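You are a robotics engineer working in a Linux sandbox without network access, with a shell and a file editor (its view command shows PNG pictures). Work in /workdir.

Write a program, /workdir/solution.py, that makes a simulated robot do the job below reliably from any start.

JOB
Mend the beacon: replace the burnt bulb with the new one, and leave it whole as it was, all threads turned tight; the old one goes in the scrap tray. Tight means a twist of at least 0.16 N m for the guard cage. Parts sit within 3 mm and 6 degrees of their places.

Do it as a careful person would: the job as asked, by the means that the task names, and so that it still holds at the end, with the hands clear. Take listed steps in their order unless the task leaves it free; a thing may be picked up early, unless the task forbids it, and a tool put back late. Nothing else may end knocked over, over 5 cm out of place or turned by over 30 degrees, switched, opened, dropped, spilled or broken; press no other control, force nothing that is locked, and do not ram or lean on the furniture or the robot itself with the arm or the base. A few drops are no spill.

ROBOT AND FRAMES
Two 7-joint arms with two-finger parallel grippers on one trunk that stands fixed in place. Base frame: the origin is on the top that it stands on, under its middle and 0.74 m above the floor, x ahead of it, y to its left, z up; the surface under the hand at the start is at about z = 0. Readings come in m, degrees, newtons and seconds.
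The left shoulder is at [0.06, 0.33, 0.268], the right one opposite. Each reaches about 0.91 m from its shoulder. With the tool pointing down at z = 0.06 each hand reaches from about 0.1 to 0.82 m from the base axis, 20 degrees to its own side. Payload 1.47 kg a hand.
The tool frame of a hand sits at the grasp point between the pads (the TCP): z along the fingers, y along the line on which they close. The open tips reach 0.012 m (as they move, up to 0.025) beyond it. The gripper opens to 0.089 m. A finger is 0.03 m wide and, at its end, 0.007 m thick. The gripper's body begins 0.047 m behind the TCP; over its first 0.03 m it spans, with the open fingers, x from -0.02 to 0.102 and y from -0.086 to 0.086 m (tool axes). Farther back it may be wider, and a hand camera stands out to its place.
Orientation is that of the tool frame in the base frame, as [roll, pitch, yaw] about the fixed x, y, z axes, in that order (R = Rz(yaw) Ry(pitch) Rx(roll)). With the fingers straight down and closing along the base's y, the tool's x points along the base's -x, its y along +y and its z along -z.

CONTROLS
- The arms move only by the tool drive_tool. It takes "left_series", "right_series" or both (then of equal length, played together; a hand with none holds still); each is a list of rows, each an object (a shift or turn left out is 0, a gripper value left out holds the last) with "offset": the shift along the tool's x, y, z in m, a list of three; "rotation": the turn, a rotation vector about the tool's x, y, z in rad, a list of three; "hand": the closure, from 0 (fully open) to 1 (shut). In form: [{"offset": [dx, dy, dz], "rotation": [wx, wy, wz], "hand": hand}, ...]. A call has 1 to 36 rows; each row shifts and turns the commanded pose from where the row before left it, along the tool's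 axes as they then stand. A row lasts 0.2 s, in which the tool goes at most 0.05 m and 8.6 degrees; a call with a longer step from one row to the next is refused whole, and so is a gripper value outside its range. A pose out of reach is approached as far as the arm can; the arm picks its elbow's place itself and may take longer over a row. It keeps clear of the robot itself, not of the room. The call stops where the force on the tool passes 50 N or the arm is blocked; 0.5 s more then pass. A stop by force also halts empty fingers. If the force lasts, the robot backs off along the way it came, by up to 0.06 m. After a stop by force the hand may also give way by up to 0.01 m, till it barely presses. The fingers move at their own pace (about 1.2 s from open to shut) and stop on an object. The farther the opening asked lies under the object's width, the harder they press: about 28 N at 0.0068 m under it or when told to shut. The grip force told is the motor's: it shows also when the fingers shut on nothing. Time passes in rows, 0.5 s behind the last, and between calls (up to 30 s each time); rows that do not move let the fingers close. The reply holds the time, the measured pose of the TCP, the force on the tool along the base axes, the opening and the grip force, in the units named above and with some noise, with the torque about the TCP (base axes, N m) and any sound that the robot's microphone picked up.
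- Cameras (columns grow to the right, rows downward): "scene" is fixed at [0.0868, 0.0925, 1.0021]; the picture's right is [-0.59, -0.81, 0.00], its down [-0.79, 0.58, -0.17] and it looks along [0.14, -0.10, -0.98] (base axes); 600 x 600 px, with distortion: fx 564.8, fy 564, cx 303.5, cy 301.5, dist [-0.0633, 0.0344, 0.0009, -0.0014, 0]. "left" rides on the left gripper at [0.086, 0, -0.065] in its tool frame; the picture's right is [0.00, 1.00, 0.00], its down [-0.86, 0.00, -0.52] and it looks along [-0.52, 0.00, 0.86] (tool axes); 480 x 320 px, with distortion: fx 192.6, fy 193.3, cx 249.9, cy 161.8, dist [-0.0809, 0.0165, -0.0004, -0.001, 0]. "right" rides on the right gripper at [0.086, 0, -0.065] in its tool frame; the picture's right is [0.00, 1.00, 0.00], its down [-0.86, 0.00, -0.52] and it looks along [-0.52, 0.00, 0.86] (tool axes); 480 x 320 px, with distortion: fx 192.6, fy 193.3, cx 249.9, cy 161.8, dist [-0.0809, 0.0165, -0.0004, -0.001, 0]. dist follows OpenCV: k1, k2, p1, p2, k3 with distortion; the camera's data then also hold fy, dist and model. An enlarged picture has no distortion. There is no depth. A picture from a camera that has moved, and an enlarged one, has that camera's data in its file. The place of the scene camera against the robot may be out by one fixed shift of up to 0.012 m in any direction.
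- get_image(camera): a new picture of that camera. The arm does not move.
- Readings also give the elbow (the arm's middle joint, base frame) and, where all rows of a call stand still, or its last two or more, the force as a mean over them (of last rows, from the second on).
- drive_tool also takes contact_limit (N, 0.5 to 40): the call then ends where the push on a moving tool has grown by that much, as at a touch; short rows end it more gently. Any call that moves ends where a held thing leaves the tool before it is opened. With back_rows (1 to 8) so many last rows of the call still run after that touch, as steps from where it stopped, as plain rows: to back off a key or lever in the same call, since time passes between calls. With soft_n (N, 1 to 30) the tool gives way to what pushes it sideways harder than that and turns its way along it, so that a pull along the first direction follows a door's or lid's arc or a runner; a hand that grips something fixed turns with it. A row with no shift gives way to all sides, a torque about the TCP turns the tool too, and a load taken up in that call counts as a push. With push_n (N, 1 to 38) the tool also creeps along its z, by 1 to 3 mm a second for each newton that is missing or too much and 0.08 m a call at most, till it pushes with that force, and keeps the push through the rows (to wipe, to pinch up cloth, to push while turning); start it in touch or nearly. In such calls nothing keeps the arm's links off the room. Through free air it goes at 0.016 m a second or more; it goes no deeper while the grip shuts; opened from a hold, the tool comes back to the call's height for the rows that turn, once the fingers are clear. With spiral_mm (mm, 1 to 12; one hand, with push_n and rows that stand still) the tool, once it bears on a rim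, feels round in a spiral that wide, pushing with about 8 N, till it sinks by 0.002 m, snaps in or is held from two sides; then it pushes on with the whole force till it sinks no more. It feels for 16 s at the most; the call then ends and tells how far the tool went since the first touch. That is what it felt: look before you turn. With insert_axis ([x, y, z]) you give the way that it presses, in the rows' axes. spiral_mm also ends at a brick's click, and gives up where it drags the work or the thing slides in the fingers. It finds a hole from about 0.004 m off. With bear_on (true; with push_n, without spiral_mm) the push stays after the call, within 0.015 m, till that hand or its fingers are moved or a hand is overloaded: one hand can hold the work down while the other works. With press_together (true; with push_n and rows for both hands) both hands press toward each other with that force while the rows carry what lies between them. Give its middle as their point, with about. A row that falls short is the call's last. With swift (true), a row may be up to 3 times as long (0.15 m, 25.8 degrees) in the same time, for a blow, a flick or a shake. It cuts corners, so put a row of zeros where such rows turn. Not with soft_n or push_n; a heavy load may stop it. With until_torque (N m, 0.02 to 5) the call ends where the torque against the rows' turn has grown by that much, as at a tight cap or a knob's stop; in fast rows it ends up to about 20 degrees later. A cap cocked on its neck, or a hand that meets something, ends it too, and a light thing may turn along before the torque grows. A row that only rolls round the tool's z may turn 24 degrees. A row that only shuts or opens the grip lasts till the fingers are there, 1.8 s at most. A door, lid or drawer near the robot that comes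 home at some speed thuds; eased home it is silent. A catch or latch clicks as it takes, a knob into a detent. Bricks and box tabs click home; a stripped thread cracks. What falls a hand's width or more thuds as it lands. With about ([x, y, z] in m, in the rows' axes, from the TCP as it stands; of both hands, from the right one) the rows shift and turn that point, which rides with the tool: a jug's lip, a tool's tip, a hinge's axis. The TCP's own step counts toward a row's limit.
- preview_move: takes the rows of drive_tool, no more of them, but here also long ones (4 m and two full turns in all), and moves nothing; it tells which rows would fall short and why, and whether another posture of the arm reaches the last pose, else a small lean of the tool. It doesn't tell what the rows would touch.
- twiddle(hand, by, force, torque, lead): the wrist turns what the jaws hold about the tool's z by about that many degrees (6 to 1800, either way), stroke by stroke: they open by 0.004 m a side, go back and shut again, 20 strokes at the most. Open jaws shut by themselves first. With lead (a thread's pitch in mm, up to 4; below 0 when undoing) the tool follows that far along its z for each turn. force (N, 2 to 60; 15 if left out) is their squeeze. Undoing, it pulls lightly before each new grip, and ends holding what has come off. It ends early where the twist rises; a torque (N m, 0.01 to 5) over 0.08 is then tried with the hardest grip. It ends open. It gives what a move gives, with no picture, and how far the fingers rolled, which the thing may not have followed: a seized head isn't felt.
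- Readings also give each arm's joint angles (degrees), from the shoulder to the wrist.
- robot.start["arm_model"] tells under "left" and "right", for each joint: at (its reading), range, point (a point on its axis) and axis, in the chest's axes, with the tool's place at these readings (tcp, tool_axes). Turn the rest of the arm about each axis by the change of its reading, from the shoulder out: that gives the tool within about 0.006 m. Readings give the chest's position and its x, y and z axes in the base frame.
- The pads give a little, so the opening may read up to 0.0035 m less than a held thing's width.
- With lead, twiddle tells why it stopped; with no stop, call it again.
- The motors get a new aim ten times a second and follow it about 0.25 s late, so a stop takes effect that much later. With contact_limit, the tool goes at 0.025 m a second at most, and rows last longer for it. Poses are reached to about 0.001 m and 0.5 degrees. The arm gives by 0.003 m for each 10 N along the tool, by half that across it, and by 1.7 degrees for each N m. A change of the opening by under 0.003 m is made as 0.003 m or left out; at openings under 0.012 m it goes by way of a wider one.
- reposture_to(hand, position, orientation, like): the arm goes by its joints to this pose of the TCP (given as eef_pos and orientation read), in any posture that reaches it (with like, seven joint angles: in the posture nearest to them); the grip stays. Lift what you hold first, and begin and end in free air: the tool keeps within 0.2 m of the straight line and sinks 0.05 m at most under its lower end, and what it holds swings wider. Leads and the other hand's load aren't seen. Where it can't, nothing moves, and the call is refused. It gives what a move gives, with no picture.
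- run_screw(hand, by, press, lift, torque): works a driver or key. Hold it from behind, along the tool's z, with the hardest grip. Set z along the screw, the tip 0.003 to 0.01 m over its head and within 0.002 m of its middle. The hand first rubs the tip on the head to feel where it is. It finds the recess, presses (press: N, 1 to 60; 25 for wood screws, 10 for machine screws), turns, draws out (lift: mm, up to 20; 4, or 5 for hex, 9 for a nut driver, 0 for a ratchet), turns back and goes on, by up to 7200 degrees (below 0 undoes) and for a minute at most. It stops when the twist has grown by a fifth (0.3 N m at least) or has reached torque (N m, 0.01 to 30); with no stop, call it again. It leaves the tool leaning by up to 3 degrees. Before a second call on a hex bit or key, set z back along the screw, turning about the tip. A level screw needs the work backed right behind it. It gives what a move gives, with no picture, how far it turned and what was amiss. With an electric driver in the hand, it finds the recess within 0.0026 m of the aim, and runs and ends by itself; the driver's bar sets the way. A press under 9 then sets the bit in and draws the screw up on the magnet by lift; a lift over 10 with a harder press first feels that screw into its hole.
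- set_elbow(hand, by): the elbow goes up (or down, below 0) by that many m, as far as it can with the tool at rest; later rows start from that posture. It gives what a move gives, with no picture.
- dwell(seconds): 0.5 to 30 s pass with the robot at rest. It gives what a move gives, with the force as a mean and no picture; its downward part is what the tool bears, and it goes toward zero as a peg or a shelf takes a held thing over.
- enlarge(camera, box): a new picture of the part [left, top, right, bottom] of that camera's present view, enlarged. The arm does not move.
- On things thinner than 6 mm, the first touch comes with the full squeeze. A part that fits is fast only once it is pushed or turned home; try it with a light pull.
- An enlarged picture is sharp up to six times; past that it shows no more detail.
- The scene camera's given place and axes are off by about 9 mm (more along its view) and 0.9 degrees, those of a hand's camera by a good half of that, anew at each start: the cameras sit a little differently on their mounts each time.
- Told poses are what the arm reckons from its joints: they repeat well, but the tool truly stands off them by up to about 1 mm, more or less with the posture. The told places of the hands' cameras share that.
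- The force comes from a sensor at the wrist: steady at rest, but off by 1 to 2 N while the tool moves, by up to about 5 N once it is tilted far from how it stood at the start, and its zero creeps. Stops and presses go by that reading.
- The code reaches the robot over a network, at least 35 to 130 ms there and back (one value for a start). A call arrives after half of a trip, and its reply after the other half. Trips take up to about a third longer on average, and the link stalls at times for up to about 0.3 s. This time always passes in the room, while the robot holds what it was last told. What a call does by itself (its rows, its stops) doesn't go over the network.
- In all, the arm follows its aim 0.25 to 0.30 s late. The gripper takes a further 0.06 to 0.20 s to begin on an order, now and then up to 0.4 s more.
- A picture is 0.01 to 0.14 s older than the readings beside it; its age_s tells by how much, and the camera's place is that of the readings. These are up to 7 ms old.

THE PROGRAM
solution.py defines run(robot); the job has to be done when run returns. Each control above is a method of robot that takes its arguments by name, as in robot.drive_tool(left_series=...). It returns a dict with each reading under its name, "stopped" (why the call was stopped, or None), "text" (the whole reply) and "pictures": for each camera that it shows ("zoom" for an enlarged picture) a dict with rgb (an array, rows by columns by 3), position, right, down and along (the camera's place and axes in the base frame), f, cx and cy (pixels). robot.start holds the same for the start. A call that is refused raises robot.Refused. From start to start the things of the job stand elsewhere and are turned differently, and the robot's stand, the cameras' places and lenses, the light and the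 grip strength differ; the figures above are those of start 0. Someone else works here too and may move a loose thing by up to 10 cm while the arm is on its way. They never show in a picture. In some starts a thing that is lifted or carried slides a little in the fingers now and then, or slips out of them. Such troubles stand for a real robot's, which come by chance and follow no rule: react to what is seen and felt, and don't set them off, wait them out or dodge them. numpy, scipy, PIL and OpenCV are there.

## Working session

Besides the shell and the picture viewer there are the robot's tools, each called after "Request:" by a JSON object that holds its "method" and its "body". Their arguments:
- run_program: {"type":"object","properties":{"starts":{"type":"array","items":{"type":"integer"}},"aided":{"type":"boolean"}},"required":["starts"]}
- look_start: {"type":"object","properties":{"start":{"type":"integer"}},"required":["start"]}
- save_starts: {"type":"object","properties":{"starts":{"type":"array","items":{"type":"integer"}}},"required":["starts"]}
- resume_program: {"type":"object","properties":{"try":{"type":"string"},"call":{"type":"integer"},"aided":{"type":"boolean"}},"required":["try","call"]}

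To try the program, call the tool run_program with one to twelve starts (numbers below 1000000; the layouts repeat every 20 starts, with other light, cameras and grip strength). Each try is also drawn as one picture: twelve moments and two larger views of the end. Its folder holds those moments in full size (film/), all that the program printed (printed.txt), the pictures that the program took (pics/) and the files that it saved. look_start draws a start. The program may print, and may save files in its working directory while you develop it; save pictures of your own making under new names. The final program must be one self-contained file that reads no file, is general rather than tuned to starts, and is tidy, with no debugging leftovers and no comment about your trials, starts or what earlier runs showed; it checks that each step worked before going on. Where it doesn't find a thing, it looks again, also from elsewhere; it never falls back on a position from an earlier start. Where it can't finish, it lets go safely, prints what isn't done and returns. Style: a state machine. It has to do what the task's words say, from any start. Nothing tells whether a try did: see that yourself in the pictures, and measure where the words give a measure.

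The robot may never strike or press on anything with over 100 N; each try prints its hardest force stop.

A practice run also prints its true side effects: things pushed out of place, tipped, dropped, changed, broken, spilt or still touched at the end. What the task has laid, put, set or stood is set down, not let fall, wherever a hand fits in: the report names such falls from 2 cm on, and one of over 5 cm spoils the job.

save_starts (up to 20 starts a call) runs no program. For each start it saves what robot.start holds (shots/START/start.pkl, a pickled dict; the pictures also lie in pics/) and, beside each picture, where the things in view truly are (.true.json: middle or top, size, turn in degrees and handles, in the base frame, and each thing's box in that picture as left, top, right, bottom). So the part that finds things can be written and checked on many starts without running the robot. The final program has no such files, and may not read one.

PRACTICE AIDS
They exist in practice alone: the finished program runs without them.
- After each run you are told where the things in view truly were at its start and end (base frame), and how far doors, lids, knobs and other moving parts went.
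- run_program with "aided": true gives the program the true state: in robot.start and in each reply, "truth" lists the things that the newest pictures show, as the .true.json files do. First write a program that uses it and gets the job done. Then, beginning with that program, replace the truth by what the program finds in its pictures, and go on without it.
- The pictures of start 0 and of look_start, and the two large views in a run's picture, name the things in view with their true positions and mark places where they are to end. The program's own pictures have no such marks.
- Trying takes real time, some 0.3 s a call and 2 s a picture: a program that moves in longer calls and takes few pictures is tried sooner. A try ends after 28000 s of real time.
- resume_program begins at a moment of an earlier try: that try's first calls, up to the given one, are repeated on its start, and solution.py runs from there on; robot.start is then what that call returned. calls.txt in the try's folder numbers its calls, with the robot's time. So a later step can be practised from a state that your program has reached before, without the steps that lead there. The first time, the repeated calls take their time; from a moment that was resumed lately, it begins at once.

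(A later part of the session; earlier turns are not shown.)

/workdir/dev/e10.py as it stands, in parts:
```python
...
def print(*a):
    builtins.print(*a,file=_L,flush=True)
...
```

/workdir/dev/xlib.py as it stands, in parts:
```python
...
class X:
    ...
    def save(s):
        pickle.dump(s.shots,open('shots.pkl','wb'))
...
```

View /workdir/my/end060.png

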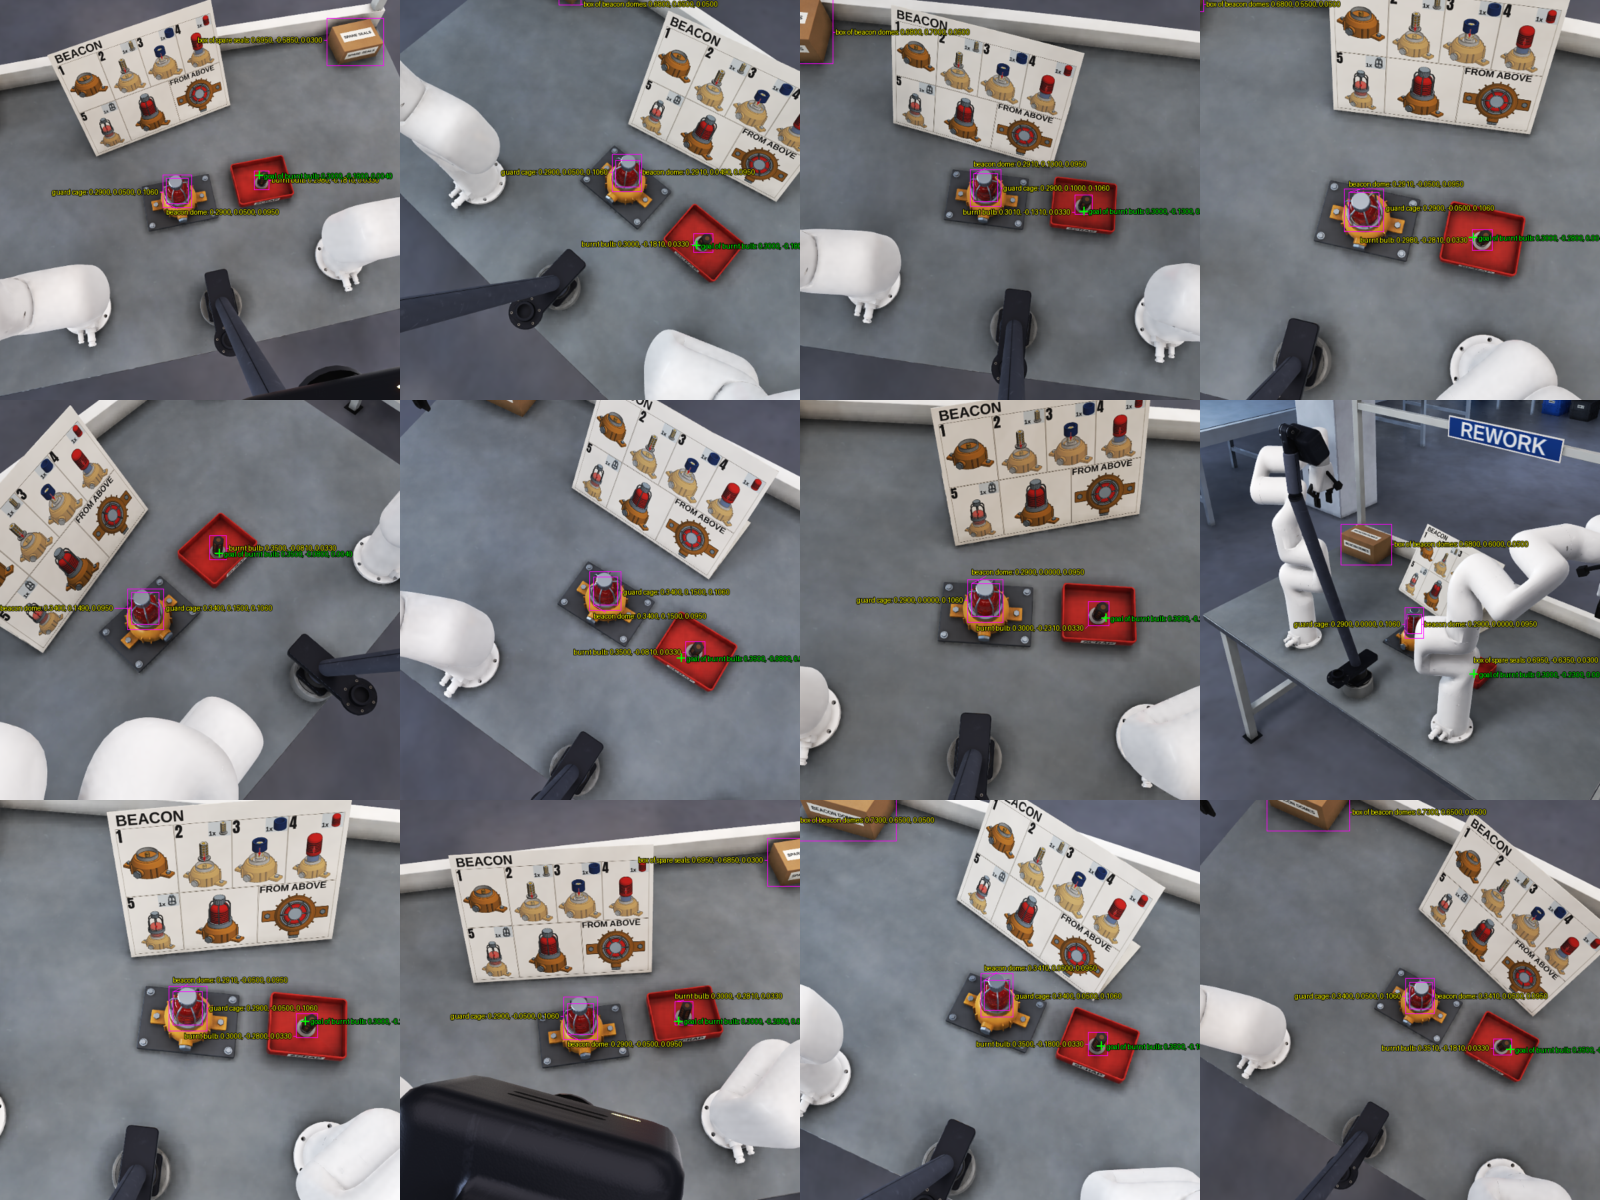

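```bash
cd /workdir && ls runs/060_start505 runs/060_start505/pics | head -80; tail -60 runs/060_start505/calls.txt | cut -c1-260
```

```text
runs/060_start505:
calls.txt
film
film.png
pics
printed.txt
solution.py

runs/060_start505/pics:
000_left.json
000_left.png
000_right.json
000_right.png
000_scene.json
000_scene.png
006_zoom.json
006_zoom.png
010_zoom.json
010_zoom.png
013_zoom.json
013_zoom.png
017_zoom.json
017_zoom.png
020_zoom.json
020_zoom.png
024_zoom.json
024_zoom.png
028_zoom.json
028_zoom.png
031_zoom.json
031_zoom.png
037_zoom.json
037_zoom.png
040_zoom.json
040_zoom.png
044_zoom.json
044_zoom.png
045_zoom.json
045_zoom.png
046_zoom.json
046_zoom.png
048_zoom.json
048_zoom.png
053_zoom.json
053_zoom.png
091_zoom.json
091_zoom.png
095_zoom.json
095_zoom.png
104_zoom.json
104_zoom.png
108_zoom.json
108_zoom.png
115_zoom.json
115_zoom.png
119_zoom.json
119_zoom.png
127_zoom.json
127_zoom.png
132_zoom.json
132_zoom.png
139_zoom.json
139_zoom.png
142_zoom.json
142_zoom.png
151_zoom.json
151_zoom.png
157_zoom.json
157_zoom.png
163_zoom.json
163_zoom.png
167_zoom.json
167_zoom.png
168_zoom.json
168_zoom.png
177_zoom.json
177_zoom.png
180_zoom.json
180_zoom.png
184_zoom.json
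210 395.2 s preview_move
211 396.4 s drive_tool
212 400.2 s drive_tool
213 400.3 s enlarge
214 402.9 s drive_tool
215 404.9 s drive_tool
216 404.9 s enlarge
217 406.0 s preview_move
218 411.1 s drive_tool
219 411.1 s enlarge
220 414.7 s drive_tool
221 421.9 s drive_tool
222 425.4 s drive_tool
223 442.9 s drive_tool
224 444.0 s dwell
225 446.0 s drive_tool
226 448.4 s drive_tool
227 449.5 s dwell
228 449.5 s enlarge
229 453.2 s preview_move
230 454.8 s drive_tool
231 454.9 s enlarge
232 458.7 s preview_move
233 459.9 s drive_tool
234 463.7 s drive_tool
235 465.1 s drive_tool
236 466.5 s drive_tool
237 471.0 s drive_tool
238 472.6 s drive_tool
239 475.4 s drive_tool
240 476.5 s dwell
241 477.9 s drive_tool
242 482.3 s drive_tool
243 483.9 s drive_tool
244 486.7 s drive_tool
245 488.1 s drive_tool
246 492.5 s drive_tool
247 494.1 s drive_tool
248 497.2 s drive_tool
249 498.3 s dwell
250 499.4 s dwell
251 500.8 s drive_tool
252 505.2 s drive_tool
253 506.8 s drive_tool
254 509.8 s drive_tool
255 511.2 s drive_tool
256 515.2 s drive_tool
257 516.0 s drive_tool
258 517.1 s dwell
259 517.9 s drive_tool
260 519.1 s drive_tool
261 521.5 s drive_tool
262 521.5 s enlarge
263 525.9 s preview_move
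264 529.3 s drive_tool
265 529.4 s enlarge
266 530.9 s enlarge
267 531.8 s preview_move
268 538.9 s drive_tool
269 539.9 s dwell
```

```bash
cd /workdir && cat src/f_plan.py; grep -n "SHORT_TURN\|THREAD\|PITCH" solution.py
```

```text
# ---------------------------------------------------------------- where the hand may go

GAP = 0.022             # how much wider than a part the jaws open
STANDOFF = 0.075        # from where the hand looks at a part before it takes it
LOWEST_FLIGHT = 0.11    # above anything loose, wherever it may have been moved
NEAREST = 0.18          # no part is taken nearer to the robot's edge of the table
SHOVE = 0.02            # how far past a part's middle the fingers go when they push it
MAX_LEAN = 62


class Option(collections.namedtuple("Option", "cost hover pose")):
    """A pose for the hand, with the hover from which it is reached in a straight line."""

    def shifted(self, shift):
        return Option(self.cost, shifted(self.hover, shift), shifted(self.pose, shift))


def stops(costs_and_poses):
    return [Option(cost, pose, pose) for cost, pose in costs_and_poses]


def vantages(arm, spot, height):
    """Poses from which the camera looks down on the spot, or on a place near it."""
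    options, out = [], (spot - arm.shoulder) * (1, 1, 0)
    for pull in (0, 0.06, 0.12, 0.2):
        eye = spot * (1, 1, 0) + unit(out) * np.clip(0.42 - np.linalg.norm(out), -pull, pull) + height * UP
        for yaw in range(-150, 181, 30):
            pose = turned("z", yaw) @ DOWN @ turned("y", 20)
            options.append((abs(yaw) + 1000 * pull, shifted(pose, eye - (pose @ arm.camera)[:3, 3])))
    return stops(options)


def closeups(point, yaws=range(0, 360, 20)):
    """Poses from which the camera has a close view of the point."""
    return stops((1000 * z, hand_pose(point + z * UP, yaw)) for z, yaw in grid([0.11, 0.17], yaws))


def grasps(part, where, to_stand):
    """Ways to take a part that is at the pose `where`.

    One that stands is best taken from straight above, and one that lies so that it can be stood up.
    """
    floor, shallower, stands = part.floor, between(0, 0.015, 0.003), tilt(where) < 35
    if stands:
        spins, swings, shallower = range(90, 450, 60 if part.sides else 20), span(36 * (where[2, 3] < 0.02), 18), [0]
    elif tilt(where) < 145:
        spins, swings = bearing(where[2]) + np.array([0, 180]), span(90 if part.sides else 135, 15)
    else:       # on its head, only a round part can be taken: by its foot, so that it can be laid down
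        spins, swings, floor, shallower = [] if part.sides else range(0, 360, 30), (-120, 120), -0.003, [0.004]
    options = []
    for spin, swing, short in grid(spins, swings, shallower):
        height = floor + 0.012 * np.cos(np.radians(swing)) + 0.015 * abs(np.sin(np.radians(swing)))
        pinch = where @ turned("z", spin) @ frame(height * UP) @ DOWN @ turned("y", swing)
        pose = pinch @ frame((0, 0, 0.012 - finger_reach(part.width) - short))
        lean = 180 - tilt(pose)
        if lean < MAX_LEAN:
            hand = apply(inverse(where) @ pose, hand_points(part.width))
            awkward = swing != 0 if stands else to_stand and (abs(swing) > MAX_LEAN or hand[:, 2].min() < 0.006)
            cost = lean + abs(swing) * to_stand + 6000 * short + 500 * awkward
            options.append(Option(cost, pose @ frame((0, 0, -STANDOFF)), pose))
    return options


def parking_spots(arm, bench, near, blocked):
    """Free places on the table as (cost, point), the best first; blocked are poses where the hand met something."""
    spots = grid(between(NEAREST, 0.62, 0.02), span(0.62, 0.02), [0])
    spots = spots[(np.abs(apart(spots, arm.shoulder) - 0.45) < 0.17) & (apart(spots, arm.shoulder * (1, -1, 1)) > 0.28)]
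    points = np.vstack([thing.points() for thing in bench.things()])
    room = cKDTree(np.vstack([points] + [pose[:3, 3] for pose in blocked])[:, :2]).query(spots[:, :2])[0]
    shunned = np.vstack([bench.high_points(), *bench.cramped])
    room = np.minimum(room, cKDTree(shunned[:, :2]).query(spots[:, :2])[0] - 0.1)
    costs = 1000 * (apart(spots, near) + 2.5 * np.maximum(0, 0.11 - room))
    return [(costs[k], spots[k]) for k in np.argsort(costs) if room[k] > 0.06][:12]


class Pilot:
    """Takes the working hand, with the points of its load, from place to place."""

    def __init__(self, arm, bench):
        self.arm, self.bench = arm, bench
        self.load, self.blocked = np.zeros((0, 3)), []
        self.berth = np.array([0.42, np.copysign(0.58, arm.shoulder[1]), 0.36])

    def route(self, goal):
        """Poses that lead up, over all things, and down to the goal."""
        arm, heights = self.arm, self.bench.heights(0.016)
        body, step = np.vstack([hand_points(arm.opening), self.load]), 0.02 if len(self.load) else 0.03
        across = [arm.aim] + arc(arm.aim, goal, step, arm.turn_to(goal)[0], arm.shoulder)
        needed = np.array([max(0, 0.03 - heights.clearance(points), LOWEST_FLIGHT - points[:, 2].min())
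                           for points in (apply(pose, body) for pose in across)])
        rows = np.arange(len(across))
        across = [shifted(pose, (needed - 0.3 * step * np.abs(rows - row)).max() * UP)
                  for row, pose in enumerate(across)]
        return way(arm.aim, across[0], step) + across[1:] + way(across[-1], goal, step)

    def appraiser(self, part):
        """A function that gives an option's full cost: infinite where the hand has no room to open round the part."""
        arm, hand = self.arm, hand_points(self.arm.opening)
        close, wide = (self.bench.heights(margin, but=part) for margin in (0.004, 0.016))
        if part is not None:
            hand = hand_points(part.width + GAP) + (finger_reach(part.width) - finger_reach(part.width + GAP)) * UP

        def appraise(option):
            turn, wrist = arm.turn_to(option.hover)
            points = np.vstack([apply(option.pose + s * (option.hover - option.pose), hand) for s in (0, 0.3, 0.6, 1)])
            tried = sum(within(option.pose, pose, 0.015, 25) for pose in self.blocked)
            if abs(wrist) > 160 or tried > 1 or close.clearance(points) < 0.002:
                return np.inf
            out = apply(option.hover, (0, 0, -0.25)) - arm.shoulder
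            strain = max(0, np.linalg.norm(out) - 0.64, 0.22 - np.hypot(*out[:2]), 0.1 - out[0])
            return (option.cost + abs(turn) / 3 + 3 * max(0, abs(wrist) - 115) + 3000 * strain
                    + 70 * (wide.clearance(points) < 0.002) + 100 * tried)

        return appraise

    def placings(self, part, hold, spots, hover, home_yaw=None):
        """Ways to set a held part down on one of the (cost, point) spots, with its foot first brought to `hover`.

        It is stood up if the hold allows, else laid where a better hold can be had. With home_yaw it goes back as
        it was.
        """
        swing, appraise, options = np.degrees(np.arctan2(hold[0, 2], -hold[2, 2])), self.appraiser(part), []
        for lying in (False, True):
            lean = swing - np.copysign(part.lying, swing) if lying else swing
            hand = DOWN @ turned("y", lean if abs(lean) > 2 else 0)
            yaw = 0 if home_yaw is None else home_yaw - bearing((hand @ hold)[:3, 0])
            for spin in range(-180, 180, 30 if home_yaw is None else 60) if abs(lean) < MAX_LEAN else []:
                pose = turned("z", yaw + spin) @ hand
                base = np.r_[part.middle(pose @ hold)[:2], part.points(pose @ hold)[:, 2].min()]
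                pose = shifted(pose, -base if lying else -(pose @ hold)[:3, 3])
                regrasps = sorted(grasps(part, pose @ hold, True), key=lambda grasp: grasp.cost)[:12] if lying else []
                for cost, spot in spots:
                    if lying:
                        cost += 400 + min([1500] + [appraise(grasp.shifted(spot)) for grasp in regrasps])
                    elif home_yaw is not None and not part.sides:
                        cost += abs(spin)
                    options.append(Option(cost, shifted(pose, (hover - spot[2]) * UP), pose).shifted(spot))
        return options

    def shoves(self, part):
        """Poses for the shut fingers beside a part, from which a push takes it to where it is easier to grasp."""
        bench, middle, options = self.bench, part.middle(), []
        extent = part.points()[::5] - middle
        clouds = [thing.points() for thing in bench.things(but=part)]
        beacon, *loose = [cKDTree(cloud[cloud[:, 2] > 0.005, :2]) for cloud in clouds]
        heights, appraise, holds = bench.heights(0.004, but=part), self.appraiser(part), grasps(part, part.pose, True)
        away = min((middle - bench.high_points()) * (1, 1, 0), key=np.linalg.norm, default=UP)
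        leans = (0, 0.6) if np.linalg.norm(away) < 0.15 else (0,)
        for ahead in circle(1, 0, np.radians(15)):
            shift = ahead * (SHOVE + 0.01 - (extent @ ahead).min())
            track = [(middle + s * shift + 0.75 * extent)[:, :2] for s in (0.3, 0.6, 1)]    # it may graze things
            room = np.array([[tree.query(points)[0].min() for points in track] for tree in [beacon] + loose])
            if (middle + shift)[0] < min(NEAREST, middle[0]) or room[1:].min() < 0.003:
                continue
            cost = min([1000] + [appraise(hold.shifted(shift)) for hold in holds])
            cost -= 20000 * np.minimum(room.min(axis=0), 0.035).mean()
            for back, share, turn, lean in grid(between(0.025, 0.085, 0.01), (0.7, 1.35), range(0, 360, 90), leans):
                swing = lean * np.cross(UP, unit(away))
                tips = hand_pose(middle * (1, 1, share) - back * ahead, bearing(ahead) + turn, swing)
                pose, hover = (tips @ frame((0, 0, -finger_reach(0) - rise)) for rise in (0, STANDOFF))
                hand = apply(pose, hand_points(0.0))
                if all(heights.clearance(hand + s * ahead) > 0.002 for s in between(0, back + SHOVE, 0.02)):
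                    options.append(Option(cost + 1000 * back + 300 * lean, hover, pose))
        return options

    def choose(self, options, part=None):
        """The cheapest option that leaves the hand room and is in reach; or None."""
        appraise = self.appraiser(part)
        for score, option in best([(-appraise(option), option) for option in options], 12):
            if score > -np.inf and self.arm.reaches(self.route(option.hover) + way(option.hover, option.pose, 0.05)):
                return option
        return None

    def go(self, options, part=None):
        """Travels to the hover of the best option; gives that option, or None if there is none."""
        option = self.choose(options, part)
        if option:
            self.arm.follow(self.route(option.hover))
        return option

    def stand_over(self, spot, height=0.42):
        return self.go(vantages(self.arm, np.asarray(spot), height))

    def two_views(self, point):
        """Close views of a point from two sides, as far as they can be had."""
        views, yaws = [], np.arange(0, 360, 20)
        for _ in range(2):
            if self.go(closeups(point, yaws)):
                views.append(self.arm.look(point, 0.075))
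                yaws = yaws[np.abs(wrap(yaws - yaw_and_swing(self.arm.aim)[0])) > 90]
        return views

    def park(self):
        """Leaves the bench to the other arm."""
        return self.go(stops((0, hand_pose(self.berth, yaw)) for yaw in range(0, 360, 30)))

    def stand_down(self):
        """Parks the arm, however cramped it is, in a posture fit for new work; gives whether it got there."""
        if not self.park():
            self.arm.move(at_height(self.arm.aim, self.berth[2]))
        self.arm.ease_posture(self.berth)
        return apart(self.arm.pose[:3, 3], self.berth) < 0.05
575:PITCH, THREAD = 0.002, 0.006    # of the cage's thread: its rise per turn and in all
576:SHORT_TURN = 3.5                # the thread is so many degrees short of a whole number of turns
692:                and cage.pose[2, 3] < cage.seat + THREAD + 0.003)
1567:            lead = np.clip(THREAD + 0.5 * MM - rise, 0, PITCH * STROKE / 180)
1570:            if rise > THREAD:
1614:            home_yaw = bearing(bench.beacon.pose[:3, 0]) - SHORT_TURN * (part is bench.cage)
1636:            self.place[:3, 3] = bench.socket(part.seat + THREAD * (part is bench.cage))[:3, 3]
```

```bash
cd /workdir && ls runs/060_start505/pics | tail -30 | tr '\n' ' '; python - <<'E'
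from PIL import Image
import numpy as np, glob
fs=[f for f in sorted(glob.glob('runs/060_start505/pics/*_zoom.png')) if int(f.split('/')[-1][:3])>=205]
print(fs)
ims=[Image.open(f).convert('RGB').resize((480,480)) for f in fs][:8]
W=Image.new('RGB',(480*4,960))
for i,im in enumerate(ims): W.paste(im,(480*(i%4),480*(i//4)))
W.save('my/z505.png')
E
cat src/e_arm.py; cat dev/raw.py
```

```text
221_zoom.json 221_zoom.png 225_zoom.json 225_zoom.png 229_zoom.json 229_zoom.png 232_zoom.json 232_zoom.png 236_zoom.json 236_zoom.png 243_zoom.json 243_zoom.png 247_zoom.json 247_zoom.png 251_zoom.json 251_zoom.png 254_zoom.json 254_zoom.png 258_zoom.json 258_zoom.png 268_zoom.json 268_zoom.png 271_zoom.json 271_zoom.png 305_zoom.json 305_zoom.png 308_zoom.json 308_zoom.png 309_zoom.json 309_zoom.png ['runs/060_start505/pics/206_zoom.png', 'runs/060_start505/pics/210_zoom.png', 'runs/060_start505/pics/214_zoom.png', 'runs/060_start505/pics/221_zoom.png', 'runs/060_start505/pics/225_zoom.png', 'runs/060_start505/pics/229_zoom.png', 'runs/060_start505/pics/232_zoom.png', 'runs/060_start505/pics/236_zoom.png', 'runs/060_start505/pics/243_zoom.png', 'runs/060_start505/pics/247_zoom.png', 'runs/060_start505/pics/251_zoom.png', 'runs/060_start505/pics/254_zoom.png', 'runs/060_start505/pics/258_zoom.png', 'runs/060_start505/pics/268_zoom.png', 'runs/060_start505/pics/271_zoom.png', 'runs/060_start505/pics/305_zoom.png', 'runs/060_start505/pics/308_zoom.png', 'runs/060_start505/pics/309_zoom.png']
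# ---------------------------------------------------------------- the arm

WIDEST = 0.0888
DOWN = frame(rotation=np.diag([-1.0, 1.0, -1.0]))
HAND_BOXES = np.array([((0.02, -0.022, -0.1), (0.102, 0.022, -0.047)),      # camera
                       ((-0.042, -0.06, -0.2), (0.042, 0.06, -0.08))])      # gripper body


class Interrupted(Exception):
    """A move was stopped unexpectedly, or the held part is gone."""


def hand_pose(position, yaw, swing=np.zeros(3)):
    """The fingers down at this yaw, then swung by a rotation vector."""
    return twist(np.r_[position, swing]) @ turned("z", yaw) @ DOWN


def yaw_and_swing(pose):
    swing = unit(np.cross(pose[:3, 2], UP)) * np.radians(180 - tilt(pose))
    return bearing(-(twist(np.r_[0, 0, 0, -swing]) @ pose)[:2, 0]), swing


def gap(a, b):
    """The distance and the angle between two poses."""
    return np.linalg.norm(a[:3, 3] - b[:3, 3]), np.degrees(Rotation.from_matrix(a[:3, :3].T @ b[:3, :3]).magnitude())


def within(a, b, distance, degrees):
    return np.less(gap(a, b), (distance, degrees)).all()


def way(start, goal, step, turn=None):
    """Poses that lead from start to goal in a straight line; turn is the change of yaw, if not the shortest."""
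    (yaw, swing), (end_yaw, end_swing) = yaw_and_swing(start), yaw_and_swing(goal)
    turn = wrap(end_yaw - yaw) if turn is None else turn
    rows = max(1, gap(start, goal)[0] / step, (abs(turn) + np.degrees(np.linalg.norm(end_swing - swing))) / 7.5)
    return [hand_pose(start[:3, 3] + s * (goal[:3, 3] - start[:3, 3]), yaw + s * turn, swing + s * (end_swing - swing))
            for s in between(0, 1, 1 / rows)[1:]]


def arc(start, goal, step, turn, pivot):
    """Like way(), but swinging round the pivot as seen from above."""
    ends = [(pose[:3, 3] - pivot) * (1, 1, 0) for pose in (start, goal)]
    (near, far), sweep = np.linalg.norm(ends, axis=1), wrap(bearing(ends[1]) - bearing(ends[0]))
    length = np.linalg.norm([far - near, max(near, far) * np.radians(sweep), (goal - start)[2, 3]])
    poses = way(start, goal, step * (gap(start, goal)[0] + MM) / (length + MM), turn)
    for s, pose in zip(np.linspace(0, 1, len(poses) + 1)[1:], poses):
        pose[:2, 3] = (pivot + apply(turned("z", s * sweep), unit(ends[0])) * (near + s * (far - near)))[:2]
    return poses


def as_rows(poses):
    steps = [inverse(a) @ b for a, b in zip(poses, poses[1:])]
    return [{"offset": step[:3, 3].round(8).tolist(),
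             "rotation": Rotation.from_matrix(step[:3, :3]).as_rotvec().round(8).tolist()} for step in steps]


@functools.lru_cache
def hand_points(opening):
    """Points that fill the hand and ring the wrist, in the tool frame."""
    points = [circle(radius, z, 0.015) for radius, z in grid([0.06, 0.09, 0.12], [-0.2, -0.23, -0.26])]
    for low, high in np.vstack([finger_boxes(opening), HAND_BOXES]):
        points.append(grid(*(between(a, b, 0.008 if high[2] > -0.02 else 0.02) for a, b in zip(low, high))))
    return np.vstack(points)


class Arm:
    """One arm with its gripper and camera. `aim` is the pose that it was last sent to."""

    def __init__(self, robot, side):
        model = robot.start["arm_model"][side]
        self.robot, self.side, self.reply = robot, side, robot.start
        self.shoulder = np.add(robot.start["chest position"], model["point"][0])
        self.wrist_sense = np.sign(model["axis"][6][2])
        self.first_posture = list(self.read("joint angles"))
        self.offset, self.twist_zero = np.zeros(3), 0.0     # corrections to the readings
        self.aim, self.opening, self.squeezing = self.pose, WIDEST, False
        self.first_yaw = yaw_and_swing(self.aim)[0] - bearing(self.aim[:3, 3] - self.shoulder)
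        self.lens = robot.start["pictures"][side]
        self.camera = inverse(self.pose) @ camera_pose(self.lens)
        self.mount, self.grey, self.beacon = np.eye(4), None, None

    def read(self, name):
        return self.reply[f"{self.side}_{name}"]

    @property
    def pose(self):
        rotation = Rotation.from_euler("xyz", self.read("orientation"), degrees=True)
        return frame(self.read("eef_pos") + self.offset, rotation.as_matrix())

    @property
    def wrist(self):
        """The last joint's angle, counted so that it grows with the hand's yaw."""
        return self.wrist_sense * self.read("joint angles")[6]

    @property
    def twist(self):
        return self.read("wrist_torque")[2] - self.twist_zero

    def tare(self):
        self.twist_zero += self.twist

    def holds(self):
        return self.squeezing and self.read("gripper_width") > self.opening + 0.002

    def turn_to(self, goal):
        """The change of yaw that takes the hand to the goal with the wrist within its range, and its angle there."""
        here, there = (bearing(apply(pose, (0, 0, -0.25)) - self.shoulder) for pose in (self.aim, goal))
        change = wrap(yaw_and_swing(goal)[0] - yaw_and_swing(self.aim)[0])
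        wrist = self.wrist + change - wrap(there - here)
        return change + wrap(wrist) - wrist, wrap(wrist)

    def reaches(self, poses):
        rows = as_rows([self.aim] + poses[::-1 - len(poses) // 30][::-1])
        return "every row is in reach" in self.robot.preview_move(**{f"{self.side}_series": rows})["text"]

    def _drive(self, poses, **stops):
        """Runs through the poses; gives whether one of the stops ended the move."""
        for first in range(0, len(poses), 36):
            start, batch = self.aim, poses[first:first + 36]
            self.reply = self.robot.drive_tool(**{f"{self.side}_series": as_rows([start] + batch)}, **stops)
            self.aim, stopped = batch[-1], self.reply["stopped"]
            dropped = self.squeezing and (not self.holds() or "left the tool" in str(stopped))
            felt = bool(stopped and stops and not dropped)
            if "push_n" in stops or felt:
                line = start[:3, 2] if "push_n" in stops else unit(self.aim[:3, 3] - start[:3, 3])
                self.aim = shifted(self.aim, line * ((self.pose - self.aim)[:3, 3] @ line))
            if (stopped and not (felt and "contact_limit" in stops)) or not self._arrives():
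                self.aim = self.pose
            if dropped:
                self.squeezing = False
                raise Interrupted("the part has left the fingers")
            if stopped and not felt:
                raise Interrupted(stopped)
            if felt:
                return True
        return False

    def _arrives(self):
        """Gives a lagging arm time to catch up with its aim; gives whether it has."""
        for _ in range(5):
            before = self.pose
            if within(self.aim, before, 0.0015, 0.8):
                return True
            self.reply = self.robot.dwell(seconds=0.5)
            if within(before, self.pose, 0.0004, 0.2):
                break
        return False

    def follow(self, poses):
        """Runs through the poses and comes to rest."""
        self._drive(poses + poses[-1:] * 2)

    def move(self, goal, step=0.02):
        self.follow(way(self.aim, goal, step))

    def feel(self, goal, force, step=0.0025):
        """Moves slowly until the push has grown by the force; gives whether it has."""
        return self._drive(way(self.aim, goal, step), contact_limit=force)

    def feel_round(self):
        """Presses lightly and feels round in a spiral until what is held sinks into its hole."""
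        self._drive([self.aim] * 3, push_n=4, spiral_mm=4)

    def roll(self, degrees, rise=0.0, step=20, **stops):
        """Turns a hand that points down anticlockwise, as seen from above."""
        motion = -np.array([0, 0, rise, 0, 0, np.radians(degrees)])
        return self._drive([self.aim @ twist(s * motion) for s in between(0, 1, step / max(abs(degrees), 1))[1:]],
                           **stops)

    def back_off(self, distance):
        self.move(self.aim @ frame((0, 0, -distance)), 0.012)

    def set_opening(self, opening):
        if opening != self.opening:
            self.reply = self.robot.drive_tool(**{f"{self.side}_series": [{"hand": 1 - opening / WIDEST}]})
        self.opening, self.squeezing = opening, False

    def squeeze(self, width):
        """Shuts on a thing of about this width; gives whether it is between the jaws."""
        self.set_opening(width - 0.009)
        self.squeezing = -0.004 < self.read("gripper_width") - width < 0.005
        return self.squeezing

    def ease_posture(self, position):
        """Goes by its joints, through free air, to the posture like the first one that has the hand there."""
        pose = hand_pose(position, self.first_yaw + bearing(position - self.shoulder))
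        angles = Rotation.from_matrix(pose[:3, :3]).as_euler("xyz", degrees=True)
        try:
            self.reply = self.robot.reposture_to(hand=self.side, position=position.tolist(),
                                                 orientation=angles.tolist(), like=self.first_posture)
            self.aim = self.pose
        except self.robot.Refused:
            pass

    def look(self, point=None, half=None):
        """A view of all that the camera sees, or of what lies within `half` of the point.

        The picture tells the hand's pose more finely than the readings do, so the next move starts from that.
        """
        size = np.array(self.lens["rgb"].shape[1::-1])
        box = np.r_[0, 0, size]
        if point is not None:
            x, y, depth = apply(inverse(self.pose @ self.camera @ self.mount), point)
            ray, depth = np.array([x, y]) / max(depth, 0.03), max(depth, 0.03)
            bend = 1 + np.polyval(np.r_[self.lens["dist"][1::-1], 0], min(ray @ ray, 2))
            centre = np.clip(self.lens["f"] * ray * bend + (self.lens["cx"], self.lens["cy"]), 20, size - 20)
            reach = self.lens["f"] * half / depth * size / size[1]
            box = np.r_[np.maximum(centre - reach, 0), np.minimum(centre + reach, size)]
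        picture = self.robot.enlarge(camera=self.side, box=box.round().astype(int).tolist())["pictures"]["zoom"]
        self.aim = camera_pose(picture) @ inverse(self.camera)
        self.offset += (self.aim - self.pose)[:3, 3]
        view = View(picture, self.mount, self.aim, self.read("gripper_width"), None if point is None else self.grey)
        self.grey = view.grey if self.grey is None else self.grey
        return view


"""Rebuilds views of an unlogged run from its pics."""
from plib import *
import json
def pic(r,name):
    d=json.load(open(f'/workdir/runs/{r}/pics/{name}.json')); d['rgb']=cv2.imread(f'/workdir/runs/{r}/pics/{name}.png')[...,::-1].copy()
    return {k:(np.array(v) if isinstance(v,list) else v) for k,v in d.items()}
class Raw:
    def __init__(s,r):
        s.r=r; s.ids=[int(os.path.basename(f)[:3]) for f in sorted(glob.glob(f'/workdir/runs/{r}/pics/*_zoom.png'))]
        sn=snaps('045_start206'); s.A=next(x for x in sn if x['state']=='approach')['arms']['left']['arm']
        s.camera=s.A['camera']; s.mount=np.eye(4); s.grey=None; s.b=Bench()
    def view(s,i,opening=WIDEST,whole=False):
        d=pic(s.r,f'{i:03d}_zoom'); v=View(d,s.mount,camera_pose(d)@inverse(s.camera),opening,None if whole else s.grey)
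        if s.grey is None: s.grey=v.grey
        return v
    def survey(s):
        b,I=s.b,s.ids
        for i in I[:2]: l,b.beacon.pose=b.find_flat(s.view(i,whole=True),b.beacon,range(-180,0,6))
        for p in (b.burnt,b.collar,b.dome,b.cage): p.pose=b.socket(p.seat)
        l,s.mount,pose=b.calibrate([s.view(i) for i in I[2:6]]); b.place_beacon(pose)
        l,b.leaflet.pose=b.find_flat(s.view(I[7],whole=True),b.leaflet,range(-135,-44,4)); print('leaflet',l,b.leaflet.pose[:3,3],bearing(b.leaflet.pose[:3,0]))
        l,b.tray.pose=b.find_flat(s.view(I[9],whole=True),b.tray,range(0,180,6)); print('tray',l,b.tray.pose[:3,3])
def pp(p,r): return f'{r[0]:.2f} {(p.middle(r[1])*1000).round()} tilt {tilt(r[1]):.0f}'
```

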